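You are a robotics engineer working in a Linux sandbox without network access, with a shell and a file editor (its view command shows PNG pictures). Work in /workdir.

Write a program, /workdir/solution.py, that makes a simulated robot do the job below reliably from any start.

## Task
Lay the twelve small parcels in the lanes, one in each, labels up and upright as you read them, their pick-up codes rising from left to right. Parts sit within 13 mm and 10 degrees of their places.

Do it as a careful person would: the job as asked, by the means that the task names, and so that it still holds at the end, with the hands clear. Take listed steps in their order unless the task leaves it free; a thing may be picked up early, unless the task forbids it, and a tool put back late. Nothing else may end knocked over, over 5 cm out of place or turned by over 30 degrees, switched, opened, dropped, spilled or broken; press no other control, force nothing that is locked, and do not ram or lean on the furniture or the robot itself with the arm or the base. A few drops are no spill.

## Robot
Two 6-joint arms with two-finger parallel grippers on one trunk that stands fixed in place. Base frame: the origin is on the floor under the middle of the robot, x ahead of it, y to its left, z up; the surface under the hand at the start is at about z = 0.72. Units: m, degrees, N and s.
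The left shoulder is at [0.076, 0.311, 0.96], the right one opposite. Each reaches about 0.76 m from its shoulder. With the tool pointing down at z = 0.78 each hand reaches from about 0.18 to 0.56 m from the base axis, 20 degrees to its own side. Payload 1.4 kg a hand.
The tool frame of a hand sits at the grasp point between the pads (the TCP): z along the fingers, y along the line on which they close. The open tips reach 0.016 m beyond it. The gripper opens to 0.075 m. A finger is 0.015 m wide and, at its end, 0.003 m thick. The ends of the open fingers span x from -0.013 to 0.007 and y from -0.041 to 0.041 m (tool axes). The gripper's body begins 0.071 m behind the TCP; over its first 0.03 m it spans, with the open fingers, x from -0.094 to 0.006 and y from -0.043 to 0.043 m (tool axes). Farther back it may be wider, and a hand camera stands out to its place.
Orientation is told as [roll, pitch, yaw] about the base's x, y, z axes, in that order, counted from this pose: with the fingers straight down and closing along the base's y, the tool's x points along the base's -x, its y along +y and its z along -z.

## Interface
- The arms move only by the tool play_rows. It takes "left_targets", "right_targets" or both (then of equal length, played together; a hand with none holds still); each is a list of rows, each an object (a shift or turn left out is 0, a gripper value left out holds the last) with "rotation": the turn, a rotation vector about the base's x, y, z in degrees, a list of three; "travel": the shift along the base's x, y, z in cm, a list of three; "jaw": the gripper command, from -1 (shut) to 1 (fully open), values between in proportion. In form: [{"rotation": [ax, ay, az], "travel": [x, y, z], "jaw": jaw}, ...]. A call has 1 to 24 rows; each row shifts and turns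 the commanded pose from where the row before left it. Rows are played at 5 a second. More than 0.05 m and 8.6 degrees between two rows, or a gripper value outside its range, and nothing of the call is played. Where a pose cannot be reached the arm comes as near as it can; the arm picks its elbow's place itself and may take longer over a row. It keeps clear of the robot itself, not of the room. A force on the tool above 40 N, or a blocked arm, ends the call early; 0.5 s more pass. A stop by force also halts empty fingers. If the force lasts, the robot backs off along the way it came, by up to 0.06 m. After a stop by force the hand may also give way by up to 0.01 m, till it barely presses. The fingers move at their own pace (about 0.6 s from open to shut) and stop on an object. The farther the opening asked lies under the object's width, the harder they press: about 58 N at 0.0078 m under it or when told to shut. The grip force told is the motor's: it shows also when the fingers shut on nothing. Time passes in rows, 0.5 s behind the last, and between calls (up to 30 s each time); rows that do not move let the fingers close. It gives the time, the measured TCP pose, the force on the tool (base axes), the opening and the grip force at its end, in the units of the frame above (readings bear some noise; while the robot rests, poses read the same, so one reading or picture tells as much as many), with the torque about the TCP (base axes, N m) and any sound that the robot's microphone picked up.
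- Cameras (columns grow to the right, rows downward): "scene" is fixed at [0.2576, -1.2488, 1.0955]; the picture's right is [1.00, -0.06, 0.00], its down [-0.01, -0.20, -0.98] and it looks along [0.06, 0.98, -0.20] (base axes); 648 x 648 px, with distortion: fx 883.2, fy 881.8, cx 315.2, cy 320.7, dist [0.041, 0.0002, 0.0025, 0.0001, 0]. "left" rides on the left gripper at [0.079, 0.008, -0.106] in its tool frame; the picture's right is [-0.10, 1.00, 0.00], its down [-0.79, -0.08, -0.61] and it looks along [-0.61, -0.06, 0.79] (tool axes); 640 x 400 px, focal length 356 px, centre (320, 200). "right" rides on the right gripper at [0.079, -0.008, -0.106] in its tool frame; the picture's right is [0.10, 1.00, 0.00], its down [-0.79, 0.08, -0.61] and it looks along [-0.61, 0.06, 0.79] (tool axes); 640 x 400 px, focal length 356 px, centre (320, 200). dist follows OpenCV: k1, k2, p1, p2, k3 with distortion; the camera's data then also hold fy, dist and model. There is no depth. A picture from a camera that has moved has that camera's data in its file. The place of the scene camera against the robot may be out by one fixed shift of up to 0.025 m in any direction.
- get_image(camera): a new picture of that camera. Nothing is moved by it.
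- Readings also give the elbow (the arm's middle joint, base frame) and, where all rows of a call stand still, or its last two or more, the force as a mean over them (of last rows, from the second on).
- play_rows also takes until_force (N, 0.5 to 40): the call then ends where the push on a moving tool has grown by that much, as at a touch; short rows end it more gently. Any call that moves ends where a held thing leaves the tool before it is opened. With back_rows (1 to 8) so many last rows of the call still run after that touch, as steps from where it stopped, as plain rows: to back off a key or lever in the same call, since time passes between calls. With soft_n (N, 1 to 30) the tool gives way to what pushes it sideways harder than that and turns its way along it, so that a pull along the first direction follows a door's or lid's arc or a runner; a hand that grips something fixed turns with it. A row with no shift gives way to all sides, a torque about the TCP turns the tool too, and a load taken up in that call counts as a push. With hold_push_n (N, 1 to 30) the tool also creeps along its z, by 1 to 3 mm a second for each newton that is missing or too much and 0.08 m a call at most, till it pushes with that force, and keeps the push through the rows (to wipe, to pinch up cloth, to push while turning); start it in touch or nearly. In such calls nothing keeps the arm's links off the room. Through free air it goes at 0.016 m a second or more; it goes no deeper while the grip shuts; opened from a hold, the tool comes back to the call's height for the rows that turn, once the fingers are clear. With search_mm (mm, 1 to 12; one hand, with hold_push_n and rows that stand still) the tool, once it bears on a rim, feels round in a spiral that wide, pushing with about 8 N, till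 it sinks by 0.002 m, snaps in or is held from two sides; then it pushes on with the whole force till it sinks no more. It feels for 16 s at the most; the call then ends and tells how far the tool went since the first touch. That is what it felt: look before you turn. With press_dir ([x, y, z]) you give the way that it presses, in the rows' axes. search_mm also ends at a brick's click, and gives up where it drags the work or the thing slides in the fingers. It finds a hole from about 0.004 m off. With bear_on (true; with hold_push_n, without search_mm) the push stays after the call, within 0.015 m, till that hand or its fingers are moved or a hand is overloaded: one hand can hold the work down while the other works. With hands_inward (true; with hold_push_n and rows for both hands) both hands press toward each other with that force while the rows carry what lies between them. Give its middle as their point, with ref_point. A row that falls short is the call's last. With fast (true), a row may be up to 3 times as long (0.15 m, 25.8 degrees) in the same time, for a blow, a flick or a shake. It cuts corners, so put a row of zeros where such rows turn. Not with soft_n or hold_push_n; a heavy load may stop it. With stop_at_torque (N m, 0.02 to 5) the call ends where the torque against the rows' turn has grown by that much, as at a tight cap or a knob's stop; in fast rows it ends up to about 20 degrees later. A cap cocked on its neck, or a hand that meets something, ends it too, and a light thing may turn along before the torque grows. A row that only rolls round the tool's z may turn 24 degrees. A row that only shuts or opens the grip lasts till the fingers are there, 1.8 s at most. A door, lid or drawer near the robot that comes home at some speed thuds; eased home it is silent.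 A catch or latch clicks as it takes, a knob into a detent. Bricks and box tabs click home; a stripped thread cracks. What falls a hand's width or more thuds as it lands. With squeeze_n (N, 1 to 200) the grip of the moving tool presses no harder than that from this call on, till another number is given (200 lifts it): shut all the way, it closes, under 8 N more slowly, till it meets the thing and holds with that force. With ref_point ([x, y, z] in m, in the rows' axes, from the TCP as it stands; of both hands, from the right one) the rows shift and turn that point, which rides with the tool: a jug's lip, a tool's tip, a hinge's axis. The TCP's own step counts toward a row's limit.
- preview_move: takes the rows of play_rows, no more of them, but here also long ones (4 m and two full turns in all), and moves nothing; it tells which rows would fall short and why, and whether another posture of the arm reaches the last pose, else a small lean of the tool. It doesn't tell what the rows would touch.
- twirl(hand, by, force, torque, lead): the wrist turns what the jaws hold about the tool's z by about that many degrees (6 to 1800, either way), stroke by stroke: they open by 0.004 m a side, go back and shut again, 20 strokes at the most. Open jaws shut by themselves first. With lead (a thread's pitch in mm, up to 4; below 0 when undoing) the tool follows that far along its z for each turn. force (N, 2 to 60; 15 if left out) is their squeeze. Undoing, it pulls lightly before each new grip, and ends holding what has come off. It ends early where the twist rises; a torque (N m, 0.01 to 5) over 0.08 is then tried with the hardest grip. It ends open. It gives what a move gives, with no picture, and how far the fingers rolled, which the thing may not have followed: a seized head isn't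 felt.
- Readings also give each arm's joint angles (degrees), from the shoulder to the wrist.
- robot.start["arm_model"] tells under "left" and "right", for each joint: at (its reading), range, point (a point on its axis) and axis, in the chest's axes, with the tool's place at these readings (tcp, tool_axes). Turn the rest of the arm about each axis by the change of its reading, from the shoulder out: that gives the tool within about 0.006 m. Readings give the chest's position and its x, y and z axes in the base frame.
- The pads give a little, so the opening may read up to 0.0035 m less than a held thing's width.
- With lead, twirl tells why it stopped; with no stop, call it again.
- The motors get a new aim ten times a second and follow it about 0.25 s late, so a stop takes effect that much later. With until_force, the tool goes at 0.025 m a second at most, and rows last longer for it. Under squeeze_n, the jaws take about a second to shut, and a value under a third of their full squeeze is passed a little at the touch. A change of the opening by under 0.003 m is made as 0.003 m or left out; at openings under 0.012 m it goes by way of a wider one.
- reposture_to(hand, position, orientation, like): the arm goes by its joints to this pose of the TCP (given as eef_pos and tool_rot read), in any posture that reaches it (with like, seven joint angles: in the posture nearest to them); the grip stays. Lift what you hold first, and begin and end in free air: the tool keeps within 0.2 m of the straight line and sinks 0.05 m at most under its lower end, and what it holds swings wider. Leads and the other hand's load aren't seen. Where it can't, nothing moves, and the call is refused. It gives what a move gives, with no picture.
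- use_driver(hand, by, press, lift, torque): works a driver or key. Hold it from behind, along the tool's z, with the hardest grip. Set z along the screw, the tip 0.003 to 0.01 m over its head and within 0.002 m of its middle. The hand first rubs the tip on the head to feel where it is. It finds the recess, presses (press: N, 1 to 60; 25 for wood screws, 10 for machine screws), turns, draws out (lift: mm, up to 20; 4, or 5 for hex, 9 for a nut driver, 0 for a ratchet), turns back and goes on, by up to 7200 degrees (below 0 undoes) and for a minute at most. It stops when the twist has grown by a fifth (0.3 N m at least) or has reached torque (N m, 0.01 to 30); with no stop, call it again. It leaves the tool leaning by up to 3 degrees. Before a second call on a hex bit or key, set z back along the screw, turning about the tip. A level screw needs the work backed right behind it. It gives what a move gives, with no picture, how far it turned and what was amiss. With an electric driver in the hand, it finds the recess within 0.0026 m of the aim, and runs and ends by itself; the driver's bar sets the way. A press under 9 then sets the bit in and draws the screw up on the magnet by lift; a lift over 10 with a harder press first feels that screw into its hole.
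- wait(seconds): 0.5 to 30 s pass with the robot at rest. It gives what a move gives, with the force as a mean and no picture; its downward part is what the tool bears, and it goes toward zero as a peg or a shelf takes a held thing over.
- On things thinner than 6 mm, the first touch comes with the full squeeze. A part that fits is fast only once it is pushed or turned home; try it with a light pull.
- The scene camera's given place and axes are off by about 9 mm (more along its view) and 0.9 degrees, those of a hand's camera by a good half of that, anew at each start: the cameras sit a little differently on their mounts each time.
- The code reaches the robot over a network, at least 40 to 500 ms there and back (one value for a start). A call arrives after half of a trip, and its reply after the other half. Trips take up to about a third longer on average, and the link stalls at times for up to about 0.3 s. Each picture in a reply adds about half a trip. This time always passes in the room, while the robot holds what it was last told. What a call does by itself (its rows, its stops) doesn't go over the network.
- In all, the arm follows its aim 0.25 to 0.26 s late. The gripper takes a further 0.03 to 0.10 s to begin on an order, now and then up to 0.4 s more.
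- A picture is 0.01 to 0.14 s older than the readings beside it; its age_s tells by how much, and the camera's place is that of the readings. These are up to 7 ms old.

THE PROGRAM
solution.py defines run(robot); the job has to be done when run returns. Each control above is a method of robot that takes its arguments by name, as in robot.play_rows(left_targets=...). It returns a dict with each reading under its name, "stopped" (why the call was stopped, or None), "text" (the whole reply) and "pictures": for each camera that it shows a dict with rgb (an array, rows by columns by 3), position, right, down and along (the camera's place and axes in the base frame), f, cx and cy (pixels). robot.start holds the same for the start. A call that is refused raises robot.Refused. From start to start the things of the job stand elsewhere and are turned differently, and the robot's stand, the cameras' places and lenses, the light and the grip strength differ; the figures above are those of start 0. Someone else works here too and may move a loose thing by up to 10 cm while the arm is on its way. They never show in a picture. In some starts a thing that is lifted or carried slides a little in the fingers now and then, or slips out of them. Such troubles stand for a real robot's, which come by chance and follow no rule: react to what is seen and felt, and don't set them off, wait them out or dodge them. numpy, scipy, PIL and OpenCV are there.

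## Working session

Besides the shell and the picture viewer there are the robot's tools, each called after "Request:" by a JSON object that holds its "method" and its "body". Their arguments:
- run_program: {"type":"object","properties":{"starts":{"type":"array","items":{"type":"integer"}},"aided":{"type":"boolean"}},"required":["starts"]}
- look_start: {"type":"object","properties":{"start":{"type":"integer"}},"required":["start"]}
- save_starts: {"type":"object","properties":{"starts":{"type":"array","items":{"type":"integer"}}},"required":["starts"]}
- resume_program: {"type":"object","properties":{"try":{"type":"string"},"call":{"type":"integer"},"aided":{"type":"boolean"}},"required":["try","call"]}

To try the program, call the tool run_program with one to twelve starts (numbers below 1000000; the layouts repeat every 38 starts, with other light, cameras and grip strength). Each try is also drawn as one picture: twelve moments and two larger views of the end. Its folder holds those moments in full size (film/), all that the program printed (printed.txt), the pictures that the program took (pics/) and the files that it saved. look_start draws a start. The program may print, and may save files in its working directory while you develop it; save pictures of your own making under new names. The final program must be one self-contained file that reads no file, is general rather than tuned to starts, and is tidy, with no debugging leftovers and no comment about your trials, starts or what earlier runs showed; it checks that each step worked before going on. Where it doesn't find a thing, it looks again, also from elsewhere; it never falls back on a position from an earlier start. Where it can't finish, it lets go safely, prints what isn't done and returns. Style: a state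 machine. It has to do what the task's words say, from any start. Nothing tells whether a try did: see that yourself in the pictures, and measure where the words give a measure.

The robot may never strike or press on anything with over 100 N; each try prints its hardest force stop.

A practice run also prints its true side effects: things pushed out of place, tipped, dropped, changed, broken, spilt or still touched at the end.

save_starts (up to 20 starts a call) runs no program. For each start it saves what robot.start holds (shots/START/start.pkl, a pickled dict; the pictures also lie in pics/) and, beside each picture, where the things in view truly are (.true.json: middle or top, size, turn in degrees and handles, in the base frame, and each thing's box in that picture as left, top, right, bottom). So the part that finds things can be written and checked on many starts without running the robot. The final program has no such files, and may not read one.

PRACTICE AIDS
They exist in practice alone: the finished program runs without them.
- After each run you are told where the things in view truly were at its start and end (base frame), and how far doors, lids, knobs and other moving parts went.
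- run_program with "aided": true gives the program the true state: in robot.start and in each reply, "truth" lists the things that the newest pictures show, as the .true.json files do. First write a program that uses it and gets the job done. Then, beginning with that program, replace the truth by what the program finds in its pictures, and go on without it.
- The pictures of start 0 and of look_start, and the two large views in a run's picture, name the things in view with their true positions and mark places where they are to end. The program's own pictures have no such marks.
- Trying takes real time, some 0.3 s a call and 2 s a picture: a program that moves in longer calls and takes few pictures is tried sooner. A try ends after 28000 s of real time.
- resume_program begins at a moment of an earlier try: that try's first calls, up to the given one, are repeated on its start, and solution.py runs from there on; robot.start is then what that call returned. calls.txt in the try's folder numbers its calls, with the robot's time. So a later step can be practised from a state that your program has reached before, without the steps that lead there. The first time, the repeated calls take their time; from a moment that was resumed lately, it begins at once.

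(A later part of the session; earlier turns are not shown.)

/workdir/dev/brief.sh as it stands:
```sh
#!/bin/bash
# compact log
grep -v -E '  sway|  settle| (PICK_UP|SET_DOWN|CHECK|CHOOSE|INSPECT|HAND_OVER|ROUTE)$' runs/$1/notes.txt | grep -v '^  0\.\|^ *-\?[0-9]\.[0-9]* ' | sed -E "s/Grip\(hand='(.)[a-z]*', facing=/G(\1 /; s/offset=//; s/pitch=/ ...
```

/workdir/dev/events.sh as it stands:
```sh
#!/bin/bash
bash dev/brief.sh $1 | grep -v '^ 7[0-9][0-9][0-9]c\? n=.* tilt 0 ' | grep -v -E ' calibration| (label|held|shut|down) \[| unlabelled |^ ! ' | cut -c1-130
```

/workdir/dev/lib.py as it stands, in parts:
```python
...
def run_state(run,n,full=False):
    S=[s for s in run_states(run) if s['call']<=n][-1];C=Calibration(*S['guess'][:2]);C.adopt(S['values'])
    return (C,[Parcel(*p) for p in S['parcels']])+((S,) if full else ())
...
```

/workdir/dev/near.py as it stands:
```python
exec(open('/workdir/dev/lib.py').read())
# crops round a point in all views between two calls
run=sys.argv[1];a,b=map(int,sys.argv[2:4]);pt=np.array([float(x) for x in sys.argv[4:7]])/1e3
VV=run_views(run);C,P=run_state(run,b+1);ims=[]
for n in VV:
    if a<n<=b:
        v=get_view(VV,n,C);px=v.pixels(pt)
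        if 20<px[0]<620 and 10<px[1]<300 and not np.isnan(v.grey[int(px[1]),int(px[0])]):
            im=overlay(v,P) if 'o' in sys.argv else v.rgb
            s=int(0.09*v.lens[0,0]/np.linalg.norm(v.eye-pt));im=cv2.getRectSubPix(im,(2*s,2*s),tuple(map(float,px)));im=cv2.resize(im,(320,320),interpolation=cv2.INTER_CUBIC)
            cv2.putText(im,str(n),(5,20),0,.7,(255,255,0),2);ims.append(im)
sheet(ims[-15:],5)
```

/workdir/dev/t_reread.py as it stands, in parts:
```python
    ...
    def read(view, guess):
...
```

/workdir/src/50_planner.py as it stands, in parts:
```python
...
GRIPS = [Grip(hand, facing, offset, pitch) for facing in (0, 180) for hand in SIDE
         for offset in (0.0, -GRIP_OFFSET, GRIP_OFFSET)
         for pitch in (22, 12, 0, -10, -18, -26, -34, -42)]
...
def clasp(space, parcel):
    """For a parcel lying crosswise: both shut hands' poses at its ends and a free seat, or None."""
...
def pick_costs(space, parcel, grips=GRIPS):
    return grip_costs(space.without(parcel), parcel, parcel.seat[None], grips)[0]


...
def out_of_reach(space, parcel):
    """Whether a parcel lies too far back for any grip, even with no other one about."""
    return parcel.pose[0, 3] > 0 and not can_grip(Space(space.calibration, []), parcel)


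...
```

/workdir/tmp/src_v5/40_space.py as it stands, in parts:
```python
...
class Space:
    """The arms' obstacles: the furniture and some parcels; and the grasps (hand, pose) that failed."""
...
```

Request:
{"method": "run_program", "body": {"starts": [73,62,66,50,51,52,53,54,55,56,57,58]}}

```text
start 73: the program ran to its end; ended at 795 s after 400 calls; force stops 0; side effects: none; picture: runs/019_start73/film.png
truly, at the start (base frame, m): small parcel middle [0.289, -0.127, 0.737], turned -90.0 degrees; small parcel middle [0.567, -0.115, 0.738], turned 180.0 degrees; small parcel middle [0.291, 0.127, 0.734], turned 71.0 degrees; small parcel middle [0.275, -0.329, 0.741], turned -107.0 degrees; small parcel middle [0.281, 0.258, 0.735], turned 69.0 degrees; small parcel middle [0.304, 0.48, 0.738], turned -153.0 degrees; small parcel middle [0.47, 0.374, 0.747], turned -90.0 degrees; small parcel middle [0.287, -0.048, 0.741], turned 92.0 degrees; small parcel middle [0.279, 0.356, 0.739], turned -90.0 degrees; small parcel middle [0.47, 0.086, 0.746], turned -90.0 degrees; small parcel middle [0.3, -0.223, 0.737], turned 94.0 degrees; small parcel middle [0.282, 0.031, 0.739], turned -94.0 degrees
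truly, at the end (base frame, m): small parcel middle [0.567, -0.115, 0.738], turned 180.0 degrees; small parcel middle [0.464, 0.23, 0.753], turned -90.0 degrees; small parcel middle [0.465, 0.159, 0.747], turned -90.0 degrees; small parcel middle [0.467, 0.085, 0.75], turned -90.0 degrees; small parcel middle [0.466, 0.013, 0.747], turned -90.0 degrees; small parcel middle [0.466, -0.06, 0.753], turned -90.0 degrees; small parcel middle [0.467, -0.13, 0.751], turned -91.0 degrees; small parcel middle [0.468, -0.202, 0.746], turned -90.0 degrees; small parcel middle [0.464, -0.274, 0.749], turned -90.0 degrees; small parcel middle [0.465, -0.345, 0.751], turned -90.0 degrees
Not in place: 7021

start 62: the program ran to its end; ended at 975 s after 481 calls; force stops 0; side effects: none; picture: runs/019_start62/film.png
truly, at the start (base frame, m): small parcel middle [0.319, -0.183, 0.737], turned -95.0 degrees; small parcel middle [0.47, -0.18, 0.75], turned -90.0 degrees; small parcel middle [0.274, 0.114, 0.734], turned 90.0 degrees; small parcel middle [0.247, -0.398, 0.741], turned -11.0 degrees; small parcel middle [0.271, 0.208, 0.735], turned 79.0 degrees; small parcel middle [0.245, 0.452, 0.738], turned 160.0 degrees; small parcel middle [0.47, 0.324, 0.747], turned -90.0 degrees; small parcel middle [0.277, -0.105, 0.741], turned 87.0 degrees; small parcel middle [0.266, 0.315, 0.739], turned -70.0 degrees; small parcel middle [0.47, 0.036, 0.746], turned -90.0 degrees; small parcel middle [0.266, -0.289, 0.737], turned 93.0 degrees; small parcel middle [0.254, 0.007, 0.739], turned -83.0 degrees
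truly, at the end (base frame, m): small parcel middle [0.47, 0.397, 0.749], turned -89.0 degrees; small parcel middle [0.467, 0.324, 0.75], turned -90.0 degrees; small parcel middle [0.465, 0.251, 0.746], turned -91.0 degrees; small parcel middle [0.466, 0.179, 0.753], turned -90.0 degrees; small parcel middle [0.467, 0.107, 0.747], turned -90.0 degrees; small parcel middle [0.467, 0.035, 0.75], turned -89.0 degrees; small parcel middle [0.467, -0.037, 0.747], turned -90.0 degrees; small parcel middle [0.464, -0.109, 0.753], turned -90.0 degrees; small parcel middle [0.467, -0.181, 0.751], turned -91.0 degrees; small parcel middle [0.468, -0.253, 0.746], turned -90.0 degrees; small parcel middle [0.463, -0.324, 0.749], turned -90.0 degrees; small parcel middle [0.463, -0.398, 0.751], turned -91.0 degrees
truly, parts that move: door lever turns from 0 (shut) to 40 (open) degrees: -0 at the start, -0 to -0 on the way, -0 at the end
All parcels lie in their lanes.

start 66: the program ran to its end; ended at 1187 s after 624 calls; force stops 0; side effects: none; picture: runs/019_start66/film.png
truly, at the start (base frame, m): small parcel middle [0.317, -0.234, 0.737], turned -74.0 degrees; small parcel middle [0.47, -0.23, 0.75], turned -90.0 degrees; small parcel middle [0.264, 0.063, 0.734], turned 93.0 degrees; small parcel middle [0.269, -0.5, 0.741], turned -2.0 degrees; small parcel middle [0.259, 0.144, 0.735], turned 83.0 degrees; small parcel middle [0.283, 0.415, 0.738], turned -116.0 degrees; small parcel middle [0.47, 0.274, 0.747], turned -90.0 degrees; small parcel middle [0.268, -0.15, 0.741], turned 88.0 degrees; small parcel middle [0.271, 0.263, 0.739], turned -115.0 degrees; small parcel middle [0.47, -0.014, 0.746], turned -90.0 degrees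; small parcel middle [0.273, -0.336, 0.737], turned 100.0 degrees; small parcel middle [0.286, -0.072, 0.739], turned 96.0 degrees
truly, at the end (base frame, m): small parcel middle [0.47, 0.343, 0.749], turned -90.0 degrees; small parcel middle [0.465, 0.273, 0.75], turned -90.0 degrees; small parcel middle [0.466, 0.2, 0.746], turned -91.0 degrees; small parcel middle [0.465, 0.129, 0.753], turned -90.0 degrees; small parcel middle [0.468, 0.058, 0.747], turned -90.0 degrees; small parcel middle [0.466, -0.015, 0.75], turned -90.0 degrees; small parcel middle [0.468, -0.086, 0.747], turned -91.0 degrees; small parcel middle [0.467, -0.159, 0.753], turned -90.0 degrees; small parcel middle [0.466, -0.231, 0.751], turned -92.0 degrees; small parcel middle [0.467, -0.302, 0.746], turned -90.0 degrees; small parcel middle [0.463, -0.374, 0.749], turned -90.0 degrees; small parcel middle [0.464, -0.446, 0.751], turned -91.0 degrees; door lever middle [0.089, 0.772, 1.021], turned to -0.0 degrees (shut 0.0, open 40.0)
truly, parts that move: door lever turns from 0 (shut) to 40 (open) degrees: -0 at the start, -0 to -0 on the way, -0 at the end
PICK_UP ended early: stopped in row 6 (left hand): the held thing left the tool; the commanded pose is now the measured one
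SET_DOWN ended early: stopped in row 3 (right hand): the held thing left the tool; the commanded pose is now the measured one
SET_DOWN ended early: stopped in row 5 (left hand): the held thing left the tool; the commanded pose is now the measured one
All parcels lie in their lanes.

start 50: the program ran to its end; ended at 879 s after 460 calls; force stops 0; side effects: none; picture: runs/019_start50/film.png
truly, at the start (base frame, m): 
truly, at the end (base frame, m): small parcel middle [0.568, 0.393, 0.749], turned -89.0 degrees; small parcel middle [0.567, 0.322, 0.75], turned -90.0 degrees; small parcel middle [0.567, 0.25, 0.746], turned -90.0 degrees; small parcel middle [0.563, 0.177, 0.753], turned -90.0 degrees; small parcel middle [0.567, 0.105, 0.747], turned -90.0 degrees; small parcel middle [0.567, 0.034, 0.75], turned -90.0 degrees; small parcel middle [0.567, -0.039, 0.747], turned -90.0 degrees; small parcel middle [0.566, -0.109, 0.753], turned -90.0 degrees; small parcel middle [0.566, -0.182, 0.751], turned -90.0 degrees; small parcel middle [0.568, -0.253, 0.746], turned -90.0 degrees; small parcel middle [0.565, -0.326, 0.749], turned -91.0 degrees; small parcel middle [0.566, -0.398, 0.751], turned -90.0 degrees; door lever middle [0.189, 0.822, 1.021], turned to -0.0 degrees (shut 0.0, open 40.0)
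truly, parts that move: door lever turns from 0 (shut) to 40 (open) degrees: -0 at the start, -0 to -0 on the way, -0 at the end
All parcels lie in their lanes.

start 51: the program ran to its end; ended at 1104 s after 556 calls; force stops 0; side effects: none; picture: runs/019_start51/film.png
truly, at the start (base frame, m): 
truly, at the end (base frame, m): small parcel middle [0.617, 0.394, 0.749], turned -90.0 degrees; small parcel middle [0.618, 0.323, 0.75], turned -90.0 degrees; small parcel middle [0.619, 0.251, 0.746], turned -90.0 degrees; small parcel middle [0.618, 0.179, 0.753], turned -88.0 degrees; small parcel middle [0.617, 0.106, 0.747], turned -90.0 degrees; small parcel middle [0.617, 0.035, 0.75], turned -90.0 degrees; small parcel middle [0.62, -0.038, 0.747], turned -90.0 degrees; small parcel middle [0.614, -0.107, 0.753], turned -90.0 degrees; small parcel middle [0.616, -0.181, 0.751], turned -90.0 degrees; small parcel middle [0.619, -0.252, 0.746], turned -90.0 degrees; small parcel middle [0.615, -0.324, 0.749], turned -90.0 degrees; small parcel middle [0.616, -0.396, 0.751], turned -90.0 degrees
All parcels lie in their lanes.

start 52: the program ran to its end; ended at 786 s after 408 calls; force stops 0; side effects: none; picture: runs/019_start52/film.png
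truly, at the start (base frame, m): 
truly, at the end (base frame, m): small parcel middle [0.567, 0.494, 0.749], turned -90.0 degrees; small parcel middle [0.568, 0.423, 0.75], turned -90.0 degrees; small parcel middle [0.567, 0.351, 0.746], turned -90.0 degrees; small parcel middle [0.567, 0.279, 0.753], turned -90.0 degrees; small parcel middle [0.569, 0.205, 0.747], turned -90.0 degrees; small parcel middle [0.566, 0.135, 0.75], turned -89.0 degrees; small parcel middle [0.567, 0.059, 0.747], turned -90.0 degrees; small parcel middle [0.566, -0.011, 0.753], turned -90.0 degrees; small parcel middle [0.564, -0.081, 0.751], turned -92.0 degrees; small parcel middle [0.569, -0.153, 0.746], turned -90.0 degrees; small parcel middle [0.566, -0.224, 0.749], turned -90.0 degrees; small parcel middle [0.564, -0.295, 0.751], turned -88.0 degrees
All parcels lie in their lanes.

start 53: the program ran to its end; ended at 1548 s after 767 calls; force stops 0; side effects: none; picture: runs/019_start53/film.png
truly, at the start (base frame, m): 
truly, at the end (base frame, m): small parcel middle [0.569, 0.443, 0.749], turned -91.0 degrees; small parcel middle [0.565, 0.373, 0.75], turned -90.0 degrees; small parcel middle [0.567, 0.302, 0.746], turned -91.0 degrees; small parcel middle [0.564, 0.227, 0.753], turned -90.0 degrees; small parcel middle [0.569, 0.156, 0.747], turned -90.0 degrees; small parcel middle [0.569, 0.084, 0.75], turned -90.0 degrees; small parcel middle [0.566, 0.014, 0.747], turned -90.0 degrees; small parcel middle [0.565, -0.058, 0.753], turned -90.0 degrees; small parcel middle [0.565, -0.129, 0.751], turned -91.0 degrees; small parcel middle [0.566, -0.204, 0.746], turned -88.0 degrees; small parcel middle [0.565, -0.274, 0.749], turned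 -91.0 degrees; small parcel middle [0.567, -0.346, 0.751], turned -92.0 degrees
SET_DOWN ended early: stopped in row 4 (left hand): the held thing left the tool; the commanded pose is now the measured one
PICK_UP ended early: stopped in row 4 (right hand): the held thing left the tool; the commanded pose is now the measured one
SET_DOWN ended early: stopped in row 3 (left hand): the held thing left the tool; the commanded pose is now the measured one
All parcels lie in their lanes.

start 54: the program ran to its end; ended at 716 s after 365 calls; force stops 0; side effects: none; picture: runs/019_start54/film.png
truly, at the start (base frame, m): 
truly, at the end (base frame, m): small parcel middle [0.52, 0.494, 0.749], turned -90.0 degrees; small parcel middle [0.516, 0.423, 0.75], turned -90.0 degrees; small parcel middle [0.517, 0.35, 0.746], turned -91.0 degrees; small parcel middle [0.515, 0.277, 0.753], turned -90.0 degrees; small parcel middle [0.519, 0.207, 0.747], turned -90.0 degrees; small parcel middle [0.518, 0.136, 0.75], turned -90.0 degrees; small parcel middle [0.517, 0.063, 0.747], turned -90.0 degrees; small parcel middle [0.516, -0.011, 0.753], turned -90.0 degrees; small parcel middle [0.516, -0.082, 0.751], turned -89.0 degrees; small parcel middle [0.522, -0.153, 0.746], turned -90.0 degrees; small parcel middle [0.514, -0.225, 0.749], turned -90.0 degrees; small parcel middle [0.515, -0.298, 0.751], turned -90.0 degrees
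All parcels lie in their lanes.

start 55: the program ran to its end; ended at 1726 s after 958 calls; force stops 0; side effects: none; picture: runs/019_start55/film.png
truly, at the start (base frame, m): 
truly, at the end (base frame, m): small parcel middle [0.518, 0.396, 0.749], turned -90.0 degrees; small parcel middle [0.517, 0.322, 0.75], turned -90.0 degrees; small parcel middle [0.393, 0.122, 0.734], turned -173.0 degrees; small parcel middle [0.518, 0.179, 0.753], turned -89.0 degrees; small parcel middle [0.518, 0.106, 0.747], turned -90.0 degrees; small parcel middle [0.517, 0.032, 0.75], turned -90.0 degrees; small parcel middle [0.515, -0.036, 0.747], turned -90.0 degrees; small parcel middle [0.518, -0.109, 0.753], turned -90.0 degrees; small parcel middle [0.516, -0.18, 0.751], turned -91.0 degrees; small parcel middle [0.519, -0.254, 0.746], turned -91.0 degrees; small parcel middle [0.515, -0.326, 0.749], turned -90.0 degrees; small parcel middle [0.517, -0.397, 0.751], turned -90.0 degrees; door lever middle [0.139, 0.822, 1.021], turned to -0.0 degrees (shut 0.0, open 40.0)
truly, parts that move: door lever turns from 0 (shut) to 40 (open) degrees: -0 at the start, -0 to -0 on the way, -0 at the end
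SET_DOWN ended early: stopped in row 7 (left hand): the held thing left the tool; the commanded pose is now the measured one
PICK_UP ended early: stopped in row 6 (left hand): the held thing left the tool; the commanded pose is now the measured one
PICK_UP ended early: stopped in row 6 (left hand): the held thing left the tool; the commanded pose is now the measured one
PICK_UP ended early: stopped in row 5 (left hand): the held thing left the tool; the commanded pose is now the measured one
SET_DOWN ended early: stopped in row 6 (left hand): the held thing left the tool; the commanded pose is now the measured one
RECOVER ended early: stopped in row 1 (left hand): the held thing left the tool; the commanded pose is now the measured one
1 of the parcels were not found.

start 56: the program ran to its end; ended at 1193 s after 638 calls; force stops 0; side effects: none; picture: runs/019_start56/film.png
truly, at the start (base frame, m): 
truly, at the end (base frame, m): small parcel middle [0.62, 0.496, 0.749], turned -90.0 degrees; small parcel middle [0.617, 0.422, 0.75], turned -90.0 degrees; small parcel middle [0.619, 0.35, 0.746], turned -90.0 degrees; small parcel middle [0.618, 0.279, 0.753], turned -89.0 degrees; small parcel middle [0.619, 0.205, 0.747], turned -90.0 degrees; small parcel middle [0.618, 0.135, 0.75], turned -90.0 degrees; small parcel middle [0.619, 0.06, 0.747], turned -89.0 degrees; small parcel middle [0.618, -0.01, 0.753], turned -90.0 degrees; small parcel middle [0.617, -0.081, 0.751], turned -90.0 degrees; small parcel middle [0.616, -0.153, 0.746], turned -89.0 degrees; small parcel middle [0.617, -0.225, 0.749], turned -90.0 degrees; small parcel middle [0.614, -0.296, 0.751], turned -91.0 degrees
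truly, parts that move: door lever turns from 0 (shut) to 40 (open) degrees: -0 at the start, -0 to -0 on the way, -0 at the end
PICK_UP ended early: stopped in row 6 (right hand): the held thing left the tool; the commanded pose is now the measured one
PICK_UP ended early: stopped in row 7 (left hand): the held thing left the tool; the commanded pose is now the measured one
All parcels lie in their lanes.

start 57: the program ran to its end; ended at 779 s after 370 calls; force stops 0; side effects: none; picture: runs/019_start57/film.png
truly, at the start (base frame, m): 
truly, at the end (base frame, m): small parcel middle [0.518, 0.443, 0.749], turned -90.0 degrees; small parcel middle [0.516, 0.373, 0.75], turned -91.0 degrees; small parcel middle [0.518, 0.3, 0.746], turned -90.0 degrees; small parcel middle [0.517, 0.23, 0.753], turned -90.0 degrees; small parcel middle [0.517, 0.156, 0.747], turned -90.0 degrees; small parcel middle [0.519, 0.084, 0.75], turned -90.0 degrees; small parcel middle [0.517, 0.013, 0.747], turned -90.0 degrees; small parcel middle [0.517, -0.059, 0.753], turned -90.0 degrees; small parcel middle [0.517, -0.13, 0.751], turned -90.0 degrees; small parcel middle [0.522, -0.201, 0.746], turned -91.0 degrees; small parcel middle [0.516, -0.275, 0.749], turned -90.0 degrees; small parcel middle [0.518, -0.348, 0.751], turned -89.0 degrees
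All parcels lie in their lanes.

start 58: the program ran to its end; ended at 866 s after 510 calls; force stops 0; side effects: none; picture: runs/019_start58/film.png
truly, at the start (base frame, m): 
truly, at the end (base frame, m): small parcel middle [0.565, 0.345, 0.749], turned -90.0 degrees; small parcel middle [0.565, 0.273, 0.75], turned -90.0 degrees; small parcel middle [0.566, 0.2, 0.746], turned -90.0 degrees; small parcel middle [0.566, 0.13, 0.753], turned -90.0 degrees; small parcel middle [0.568, 0.057, 0.747], turned -90.0 degrees; small parcel middle [0.568, -0.015, 0.75], turned -90.0 degrees; small parcel middle [0.569, -0.085, 0.747], turned -89.0 degrees; small parcel middle [0.569, -0.16, 0.753], turned -90.0 degrees; small parcel middle [0.565, -0.231, 0.751], turned -90.0 degrees; small parcel middle [0.567, -0.305, 0.746], turned -90.0 degrees; small parcel middle [0.566, -0.374, 0.749], turned -90.0 degrees; small parcel middle [0.569, -0.446, 0.751], turned -89.0 degrees; door lever middle [0.189, 0.772, 1.021], turned to -0.0 degrees (shut 0.0, open 40.0)
truly, parts that move: door lever turns from 0 (shut) to 40 (open) degrees: -0 at the start, -0 to -0 on the way, -0 at the end
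SET_DOWN ended early: stopped in row 5 (right hand): the held thing left the tool; the commanded pose is now the measured one
PICK_UP ended early: stopped in row 5 (left hand): the held thing left the tool; the commanded pose is now the measured one
All parcels lie in their lanes.
```

```bash
cd /workdir; bash dev/events.sh 019_start73 | cut -c1-200 | tail -30; grep -n "7021" runs/019_start73/notes.txt | head; grep -n "calibration" -A2 runs/019_start73/notes.txt | cut -c1-300
```

```text
 57 402 106.8 move None [-0.189 0.208 0.015] 159 G(l 180, 0.025, 0, roll=0) False
 59 419 131.2 box [96.9 99.9] [-0.5 0.8 -0. 0. 0. -0.3]
 67 444 150.8 read [((0.92), 7102, ([ 33.7, -0.1, 0.1, -1.4, 0.2, 179.3]))]
 67 444 150.8 grasp [5.3 0.1 0.7 0.5 0.8 1.9] -0.0252
 71 454 159.1 taken [-0.8 -0.3 -1.3 0.2 -0. -0. ] 0.0516 0.0514
 74 462 167.5 onward 2.5494 [-0.225 0.192 0. ] 90.0
 82 480 182.0 move None [-0.184 -0.098 0.022] 2 G(l 0, 0.025, 0, roll=0) False
 86 492 195.1 box [96.4 99.7] [-0.7 0. -0. 0. -0. 0.2]
 94 515 214.3 read [((0.92), 7208, ([-34.3, 0.6, 1.6, 0.2, 0.1, -1.2]))]
 94 515 214.3 grasp [ 4. -3. 2.6 0.1 1.8 0.4] -0.0251
 101 528 226.9 taken [-0. 0.1 -0.2 -0. 0.1 -0.1] 0.0498 0.0498
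 104 537 235.6 onward 0.6683 [-0.004 -0.108 0.012] 0.0
 111 552 247.2 move 7102 [-0.225 0.193 0.016] 90 G(l 0, 0.0, -10, roll=0) (([-0.004, 0.108, 0.012]), 0)
 128 583 283.6 move 7146 [-0. 0.324 0.027] 0 G(l 0, 0.0, -18, roll=0) (([-0.004, -0.036, 0.012]), 0)
 141 605 307.4 move 7304 [-0.001 0.036 0.026] 0 G(r 0, 0.0, -26, roll=0) (([-0.004, -0.252, 0.012]), 0)
 157 633 340.1 move 7120 [-0.166 0.431 0.018] -63 G(l 0, 0.0, -10, roll=0) (([-0.004, 0.036, 0.012]), 0)
 171 668 368.6 move 7340 [-0.17 -0.273 0.016] -176 G(r 180, 0.0, 0, roll=0) (([-0.145, -0.288, 0. ]), 75)
 185 702 397.5 move 7340 [-0.146 -0.288 0.016] 75 G(r 0, 0.0, -10, roll=0) (([-0.004, -0.324, 0.012]), 0)
 201 741 429.0 move 7012 [-0.181 -0.177 0.016] 0 G(r 0, 0.0, 12, roll=0) (([-0.185, -0.168, 0. ]), -75)
 214 772 454.4 move 7012 [-0.186 -0.17 0.016] -75 G(l 0, 0.0, -10, roll=0) (([-0.004, 0.396, 0.012]), 0)
 230 822 489.9 move 7280 [-0.191 0.307 0.018] 0 G(l 0, 0.0, 12, roll=0) (([-0.185, -0.144, 0. ]), 45)
 244 869 517.2 move 7280 [-0.185 -0.144 0.018] 45 G(r 0, 0.0, -10, roll=0) (([-0.004, -0.18 , 0.012]), 0)
 259 922 547.3 move 7053 [-0.194 -0.379 0.02 ] -17 G(r 0, 0.0, 12, roll=0) (([-0.145, -0.192, 0. ]), -90)
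 273 972 574.8 move 7053 [-0.146 -0.192 0.02 ] -89 G(l 0, 0.0, -10, roll=0) (([-0.004, 0.18 , 0.012]), 0)
 291 1030 611.6 move 7415 [-0.188 -0.018 0.019] -4 G(l 0, 0.0, 12, roll=0) (([-0.165, -0.072, 0. ]), 60)
 305 1073 638.0 move 7415 [-0.164 -0.072 0.019] 61 G(r 0, 0.0, -10, roll=0) (([-0.004, -0.396, 0.012]), 0)
 321 1129 670.7 move 7035 [-0.179 0.078 0.014] 161 G(r 0, 0.0, -10, roll=0) (([-0.165, 0.096, 0. ]), 60)
 340 1186 706.9 move 7035 [-0.165 0.096 0.014] 60 G(l 0, 0.0, -10, roll=0) (([-0.004, 0.252, 0.012]), 0)
 356 1246 741.0 SURVEY
 400 1334 795.0 parcels 12 
77:        7021c n=2 [  99.1 -164.7   16.3] yaw -90.3 tilt 0 [116.   52.   32.7]
492:        7021c n=2 [  99.1 -164.4   16.4] yaw -90.3 tilt 0 [116.   52.   32.7]
33:  47  115   50.4 calibration True [ 0.463  0.052  0.109  0.002  0.002  0.    -0.123 -1.273  0.126  1.423  0.321  1.824 -0.065 -1.949 -1.23  -0.786  0.001 -0.    -0.004  0.43   0.243  0.04  -0.001 -0.002 -0.     0.194 -1.21   0.197  1.595 -0.097  0.741  0.026 -4.383 -1.406 -0.56
34-  0.002  0.002 -0.    -0.455 -0.382 -0.208]
35-  47  207   50.4 unlabelled True [(array([-189.1,  207.8,   15. ]), array([112.9,  51. ,  29.9]), array([ 96.8,  86.1, 158.7]))]
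```

```bash
cd /workdir && bash dev/events.sh 019_start55 | cut -c1-200 | tail -70
```

```text
 103 504 219.1 move 7415 [-0.193 0.001 0.019] 7 G(r 0, 0.0, -10, roll=0) (([-0.004, -0.396, 0.012]), 0)
 116 526 241.3 move 7102 [-0.185 0.194 0.016] 31 G(l 0, 0.0, -10, roll=0) (([-0.004, 0.108, 0.012]), 0)
 133 551 270.4 move 7146 [-0. 0.325 0.027] 0 G(l 0, 0.0, -26, roll=0) (([-0.004, -0.036, 0.012]), 0)
 142 566 288.9 STOP stopped in row 7 (left hand): the held thing left the tool; the commanded pose is now the measured one
 142 566 288.9 RECOVER
 145 571 296.4 SURVEY
 194 721 377.7 parcels 12 
 ? n=0 [ 1.4 -33.7 30.6] yaw -14.6 tilt 180 [116.2 54.1 37.2]
 194 723 377.7 move None [ 0.001 -0.034 0.031] -15 G(r 0, 0.0, -18, roll=0) (([-0.145, -0.024, 0. ]), 75)
 196 738 397.6 box [30.2 0. ] [-0.3 7.2 0. -0. -0. 2.3]
 198 741 399.5 box [55.9 10.8] [ 3.2 6.7 -0. 0. 0. -0.5]
 210 766 420.8 box [24.2 98.5] [ 7.2 3.2 -0. 0. 0. -3.3]
 212 771 423.5 box [96.3 70.8] [-7.8 8.1 -0. 0. 0. -3. ]
 212 773 423.5 move None [-0.139 -0.034 0.026] 78 G(r 0, 0.025, 0, roll=0) False
 214 780 427.4 box [88.4 29.1] [-2.4 -0.6 -0. -0. -0. 0.3]
 216 784 429.5 box [96.5 36.9] [-1.3 1.2 0. -0. -0. 0.1]
 216 784 429.5 SURVEY
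 270 1016 533.9 parcels 12 
 ? n=0 [-137.4 -27.1 24.7] yaw 77.2 tilt 180 [105.7 30.8 49.4]
 270 1018 533.9 move None [-0.137 -0.027 0.025] 77 G(l 180, 0.025, 0, roll=0) False
 272 1045 557.3 box [78.1 70.5] [-1.6 0. -0. 0. 0. -1. ]
 279 1072 571.8 read []
 279 1072 571.8 grasp [-7.6 3.8 -0.6 1.8 -0. -0.1] -0.032
 283 1084 579.7 taken [-0.3 0.5 0.4 0.6 0.3 -0.2] 0.0508 0.0288
 286 1096 586.8 onward 1.8779 [-0.165 -0.072 0. ] 120.0
 291 1115 598.1 SURVEY
 335 1242 642.3 parcels 12 
 335 1248 642.3 move 7146 [-0.167 -0.068 0.015] 120 G(r 0, 0.0, -18, roll=0) (([-0.004, -0.036, 0.012]), 0)
 352 1293 686.8 move 7304 [-0.001 0.035 0.026] 0 G(r 0, 0.0, -26, roll=0) (([-0.004, -0.252, 0.012]), 0)
 366 1321 709.9 move 7120 [-0.191 0.424 0.018] 30 G(l 0, 0.0, -18, roll=0) (([-0.004, 0.036, 0.012]), 0)
 373 1337 726.4 STOP stopped in row 6 (left hand): the held thing left the tool; the commanded pose is now the measured one
 373 1337 726.4 RECOVER
 374 1339 728.7 SURVEY
 420 1433 770.3 parcels 12 
 420 1435 770.3 move 7120 [-0.175 0.414 0.018] 66 G(l 0, 0.0, -18, roll=0) (([-0.004, 0.036, 0.012]), 0)
 434 1475 807.6 move 7012 [-0.192 -0.197 0.016] -3 G(l 0, 0.0, -34, roll=0) (([-0.004, 0.396, 0.012]), 0)
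 452 1513 838.6 move 7340 [-0.198 -0.292 0.016] 170 G(r 180, 0.0, 0, roll=0) (([-0.145, -0.264, 0. ]), 75)
 467 1542 866.1 move 7340 [-0.146 -0.264 0.017] 75 G(r 0, 0.0, -10, roll=0) (([-0.004, -0.324, 0.012]), 0)
 483 1575 894.8 move 7021 [ 0.001 -0.177 0.029] 0 G(r 0, 0.0, -18, roll=0) (([-0.165, 0. , 0. ]), 0)
 498 1606 918.7 move 7021 [-0.165 0.003 0.018] 0 G(l 0, 0.0, -10, roll=0) (([-0.004, 0.324, 0.012]), 0)
 505 1623 936.2 STOP stopped in row 6 (left hand): the held thing left the tool; the commanded pose is now the measured one
 505 1623 936.2 RECOVER
 506 1626 940.0 SURVEY
 555 1723 1002.3 parcels 12 
 555 1725 1002.3 move 7021 [-0.166 0.004 0.018] 0 G(l 0, 0.0, -10, roll=0) (([-0.004, 0.324, 0.012]), 0)
 561 1742 1028.5 STOP stopped in row 5 (left hand): the held thing left the tool; the commanded pose is now the measured one
 561 1742 1028.5 RECOVER
 562 1746 1032.2 SURVEY
 611 1860 1095.3 parcels 12 
 611 1861 1095.3 move 7021 [-0.166 0.008 0.018] 2 G(l 0, 0.0, -10, roll=0) (([-0.004, 0.324, 0.012]), 0)
 624 1903 1130.2 move 7280 [-0.198 0.301 0.018] -153 G(l 180, 0.0, 0, roll=0) (([-0.145, -0.024, 0. ]), 90)
 631 1919 1146.0 STOP stopped in row 6 (left hand): the held thing left the tool; the commanded pose is now the measured one
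 631 1919 1146.0 RECOVER
 632 1922 1148.5 SURVEY
 676 1999 1188.5 parcels 12 
 676 2001 1188.5 move 7053 [-0.203 -0.411 0.02 ] 56 G(r 180, 0.0, 0, roll=0) (([-0.145, -0.096, 0. ]), -90)
 692 2047 1232.6 move 7053 [-0.145 -0.095 0.021] -90 G(l 0, 0.0, -10, roll=0) (([-0.004, 0.18 , 0.012]), 0)
 707 2083 1261.5 move 7280 [-0.191 0.221 0.018] 161 G(l 180, 0.0, 0, roll=0) (([-0.145, -0.048, 0. ]), 75)
 720 2112 1285.2 move 7280 [-0.147 -0.048 0.018] 76 G(r 0, 0.0, -10, roll=0) (([-0.004, -0.18 , 0.012]), 0)
 735 2145 1313.6 SURVEY
 784 2257 1380.0 parcels 12 
 784 2260 1380.0 move 7035 [-0.184 0.098 0.013] -180 G(l 180, 0.0, 0, roll=0) (([-0.165, 0.12 , 0. ]), 60)
 797 2303 1419.2 move 7035 [-0.164 0.119 0.014] 59 G(l 0, 0.0, -10, roll=0) (([-0.004, 0.252, 0.012]), 0)
 804 2320 1435.3 RECOVER
 805 2322 1437.1 STOP stopped in row 1 (left hand): the held thing left the tool; the commanded pose is now the measured one
 805 2322 1437.1 RECOVER
 806 2326 1441.2 SURVEY
 860 2496 1540.7 parcels 11 
 909 2650 1629.3 parcels 11 
 958 2801 1725.9 parcels 11 
```

```bash
cd /workdir && export OMP_NUM_THREADS=1 OPENBLAS_NUM_THREADS=1; awk '$1>=797 && $1<=806' runs/019_start55/notes.txt | cut -c1-200; awk '$1>=840 && $1<=860' runs/019_start55/notes.txt | grep -v sway | cut -c1-200 | head -30; python dev/near.py 019_start55 807 860 -127 122 14; cat > tmp/t.py <<'E'
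exec(open('/workdir/dev/lib.py').read())
C,P=run_state('019_start73',400);sp=Space(C,P)
p=[p for p in P if p.code==(7,0,2,1)][0]
print(out_of_reach(sp,p),clasp(sp,p) is not None,pick_costs(sp,p).min(),pick_costs(Space(C,[]),p).min())
c=pick_costs(Space(C,[]),p);print([(GRIPS[i],c[i]) for i in np.flatnonzero(c<np.inf)])
C,P=run_state('019_start73',57);sp=Space(C,P)
p=[p for p in P if p.code==(7,0,2,1)][0]
print(out_of_reach(sp,p),clasp(sp,p) is not None,pick_costs(sp,p).min(),pick_costs(Space(C,[]),p).min())
E
python tmp/t.py
```

```text
 797 2302 1419.2   sway [-0.1 -0.4 -0.4] 115.6543
 797 2302 1419.2 label [-0.6 -1.   2.2 -0.3  0.  -0.7]
 797 2302 1419.2 CHOOSE
 797 2303 1419.2 move (7, 0, 3, 5) [-0.164  0.119  0.014] 59 Grip(hand='left', facing=0, offset=0.0, pitch=-10, roll=0) (array([-0.004,  0.252,  0.012]), 0)
 797 2303 1419.2 INSPECT
 800 2312 1427.9   sway [ 0.4  0.2 -0.1] 114.6969
 800 2312 1427.9 label [ 1.7  0.1  0.5 -0.3  3.8  0.2]
 800 2312 1427.9 PICK_UP
 801 2313 1429.2   settle [-0.7 -0.  -0.3  0.2  0.1  0.1] 115.703 [0.2, 0.3, 0.5]
 802 2315 1431.6   settle [-0.   0.1  0.2  0.2  0.1  0.1] 117.6366 [-0.3, -1.2, 0.1]
 803 2317 1433.3 shut [ 0.4  1.3 -1.1  0.2 -0.2  0.3] 0.0548 22.5
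 804 2320 1435.3 RECOVER
 805 2322 1437.1 STOP stopped in row 1 (left hand): the held thing left the tool; the commanded pose is now the measured one
 805 2322 1437.1 RECOVER
 806 2326 1441.2 SURVEY
 860 2496 1540.7 parcels 11 
True False inf inf
[]
True True inf inf
```

View /workdir/tmp/a.png

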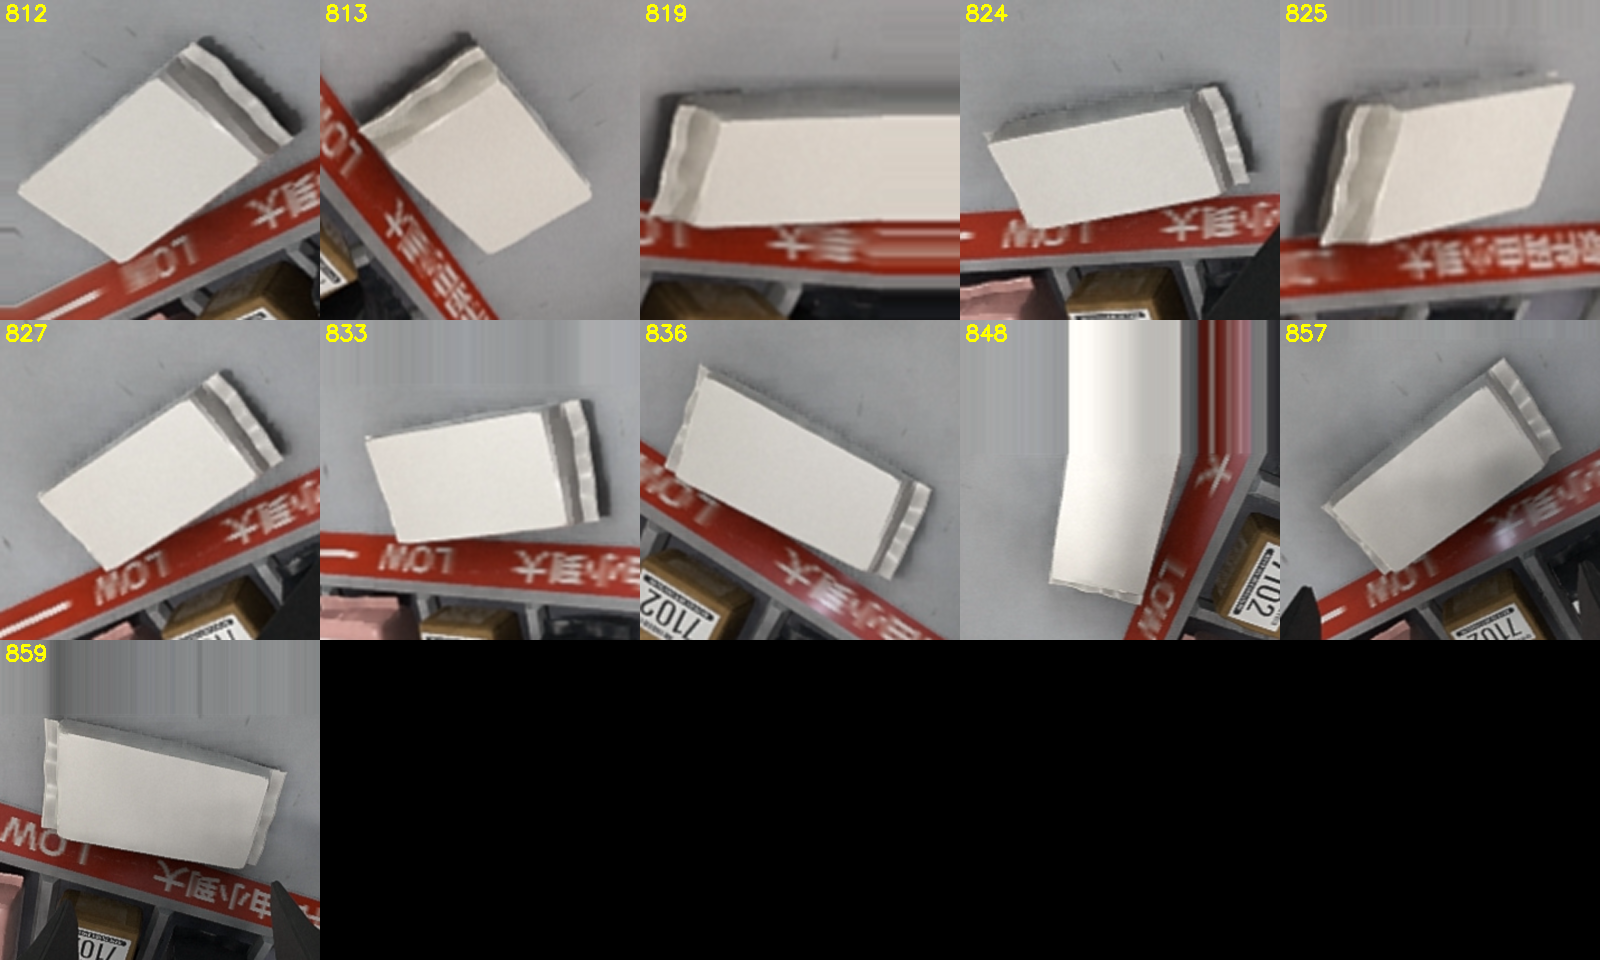

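```bash
cd /workdir && sed -n 802,808p runs/019_start55/calls.txt | cut -c1-250; grep -n "! 80[3-6]" runs/019_start55/notes.txt | cut -c1-400; cat dev/mischief.py; ls dev; ls runs/019_start55/film | head -20
```

```text
802 1431.6 s play_rows
803 1433.3 s play_rows
804 1435.3 s play_rows
805 1437.1 s play_rows
806 1441.2 s play_rows
807 1442.4 s play_rows
808 1445.4 s play_rows
923:   ! 805 stopped in row 1 (left hand): the held thing left the tool; the commanded pose is now the measured one ['stopped in row 1 (left hand): the held thing left the tool; the commanded pose is now the measured one']

# FAULT INJECTION (practice only)
class Clumsy(Job):
    drops = 0
    def set_down(self):
        if not hasattr(self, 'rng'):
            self.rng = np.random.default_rng(int(abs(self.arms.calibration.values[1]) * 1e7) + SEED)
        rng, hand = self.rng, self.grip.hand
        if self.drops >= DROPS or self.parcel.code is None or rng.random() > 0.35:
            return super().set_down()
        for _ in range(300):
            roll = rng.choice([0, 1], p=[PLAIN, 1 - PLAIN]) * rng.uniform(50, 120) * -SIDE[hand]
            pose = shift(rng.uniform(-0.2, 0.0), rng.uniform(-0.42, 0.42), rng.uniform(0.115, 0.16)) @ turn("z", rng.uniform(-70, 70)) @ turn("x", roll) @ turn("y", self.grip.pitch)
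            turning, clearance = self.space().room(hand, pose[None], WIDEST)
            if turning[0] > 4 and clearance[0] > 0.02 and SIDE[hand] * (pose[1, 3] - self.arms.calibration.base[1, 3]) > -0.1: break
        else:
            return super().set_down()
        self.drops += 1
        self.go(hand, pose)
        self.arms.set_gap(hand, WIDEST)
        if roll: self.arms.move(hand, line(pose, shift(z=0.03) @ pose @ shift(z=0.06)))
        note(self, 'MISCHIEF', self.parcel.code, pose[:3, 3] * 1e3, roll)
        self.aim = None
        return State.RECOVER
def run(robot):
    Clumsy(_Spy(robot)).run()
__pycache__
base.py
brief.sh
build.py
collect.py
debug.py
ed.py
errmodel.py
errmodel2.py
events.sh
geom0.py
geom1.py
geom2.py
geom3.py
geom4.py
kin0.py
lib.py
mischief.py
near.py
sfm.py
show.py
t_all.py
t_brown.py
t_cal.py
t_cover.py
t_cover2.py
t_cover3.py
t_dbg.py
t_dead.py
t_find.py
t_fol.py
t_fol2.py
t_fol3.py
t_fol4.py
t_fol5.py
t_front.py
t_glyph.py
t_glyph2.py
t_lab.py
t_new.py
t_plan.py
t_reread.py
t_spot.py
t_spots.py
t_sur.py
t_tilt.py
t_tip.py
t_tip2.py
t_v4.py
t_votes.py
t_wrap.py
t_x.py
t_z.py
truecam.py
00_0s.png
01_36s.png
02_118s.png
03_176s.png
04_246s.png
05_371s.png
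06_593s.png
07_830s.png
08_1090s.png
09_1275s.png
10_1515s.png
11_1726s.png
```

```bash
cd /workdir && python -c "
import json;d=json.load(open('shots/0/pics/000_scene.true.json'));print(d.keys())
for t in d['things']: print(t)
" | cut -c1-420; cat dev/near.py
```

```text
exec(open('/workdir/dev/lib.py').read())
# crops round a point in all views between two calls
run=sys.argv[1];a,b=map(int,sys.argv[2:4]);pt=np.array([float(x) for x in sys.argv[4:7]])/1e3
VV=run_views(run);C,P=run_state(run,b+1);ims=[]
for n in VV:
    if a<n<=b:
        v=get_view(VV,n,C);px=v.pixels(pt)
        if 20<px[0]<620 and 10<px[1]<300 and not np.isnan(v.grey[int(px[1]),int(px[0])]):
            im=overlay(v,P) if 'o' in sys.argv else v.rgb
            s=int(0.09*v.lens[0,0]/np.linalg.norm(v.eye-pt));im=cv2.getRectSubPix(im,(2*s,2*s),tuple(map(float,px)));im=cv2.resize(im,(320,320),interpolation=cv2.INTER_CUBIC)
            cv2.putText(im,str(n),(5,20),0,.7,(255,255,0),2);ims.append(im)
sheet(ims[-15:],5)Traceback (most recent call last):
  File "<string>", line 2, in <module>
    import json;d=json.load(open('shots/0/pics/000_scene.true.json'));print(d.keys())
                            ~~~~^^^^^^^^^^^^^^^^^^^^^^^^^^^^^^^^^^^^
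FileNotFoundError: [Errno 2] No such file or directory: 'shots/0/pics/000_scene.true.json'
```

```bash
cd /workdir && ls shots/0 shots/0/pics shots/24/pics; python -c "
import json;d=json.load(open('shots/24/pics/000_scene.true.json'));print(d.keys())
for t in d['things']: print(t)
" | cut -c1-420
```

```text
shots/0:
pics
start.pkl

shots/0/pics:
000_left.json
000_left.png
000_right.json
000_right.png
000_scene.json
000_scene.png

shots/24/pics:
000_left.json
000_left.png
000_left.true.json
000_right.json
000_right.png
000_right.true.json
000_scene.json
000_scene.png
000_scene.true.json
dict_keys(['time_s', 'things'])
{'name': 'small parcel', 'centre': [0.319, -0.183, 0.737], 'size': [0.053, 0.122, 0.033], 'yaw': -95.0, 'tilt': 0, 'foot_top_z': [0.72, 0.753], 'box': [364, 394, 464, 435]}
{'name': 'small parcel', 'centre': [0.47, -0.18, 0.75], 'size': [0.05, 0.116, 0.036], 'yaw': -90.0, 'tilt': 0, 'foot_top_z': [0.732, 0.768], 'box': [487, 385, 590, 424]}
{'name': 'small parcel', 'centre': [0.274, 0.114, 0.734], 'size': [0.056, 0.124, 0.029], 'yaw': 90.0, 'tilt': 0, 'foot_top_z': [0.72, 0.749], 'box': [343, 332, 421, 360]}
{'name': 'small parcel', 'centre': [0.247, -0.398, 0.741], 'size': [0.052, 0.119, 0.042], 'yaw': -11.0, 'tilt': 0, 'foot_top_z': [0.72, 0.762], 'box': [308, 449, 383, 528]}
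{'name': 'small parcel', 'centre': [0.271, 0.208, 0.735], 'size': [0.052, 0.114, 0.03], 'yaw': 79.0, 'tilt': 180, 'foot_top_z': [0.72, 0.75], 'box': [345, 315, 417, 338]}
{'name': 'small parcel', 'centre': [0.245, 0.452, 0.738], 'size': [0.055, 0.124, 0.036], 'yaw': 160.0, 'tilt': 0, 'foot_top_z': [0.72, 0.756], 'box': [345, 279, 393, 303]}
{'name': 'small parcel', 'centre': [0.47, 0.324, 0.747], 'size': [0.052, 0.12, 0.031], 'yaw': -90.0, 'tilt': 0, 'foot_top_z': [0.732, 0.763], 'box': [459, 294, 529, 314]}
{'name': 'small parcel', 'centre': [0.277, -0.105, 0.741], 'size': [0.05, 0.118, 0.042], 'yaw': 87.0, 'tilt': 180, 'foot_top_z': [0.72, 0.762], 'box': [336, 368, 426, 408]}
{'name': 'small parcel', 'centre': [0.266, 0.315, 0.739], 'size': [0.056, 0.122, 0.039], 'yaw': -70.0, 'tilt': 0, 'foot_top_z': [0.72, 0.759], 'box': [343, 296, 415, 318]}
{'name': 'small parcel', 'centre': [0.47, 0.036, 0.746], 'size': [0.052, 0.124, 0.029], 'yaw': -90.0, 'tilt': 0, 'foot_top_z': [0.732, 0.761], 'box': [471, 341, 559, 366]}
{'name': 'small parcel', 'centre': [0.266, -0.289, 0.737], 'size': [0.052, 0.116, 0.034], 'yaw': 93.0, 'tilt': 0, 'foot_top_z': [0.72, 0.754], 'box': [318, 424, 421, 469]}
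{'name': 'small parcel', 'centre': [0.254, 0.007, 0.739], 'size': [0.054, 0.119, 0.038], 'yaw': -83.0, 'tilt': 0, 'foot_top_z': [0.72, 0.758], 'box': [326, 346, 410, 382]}
```

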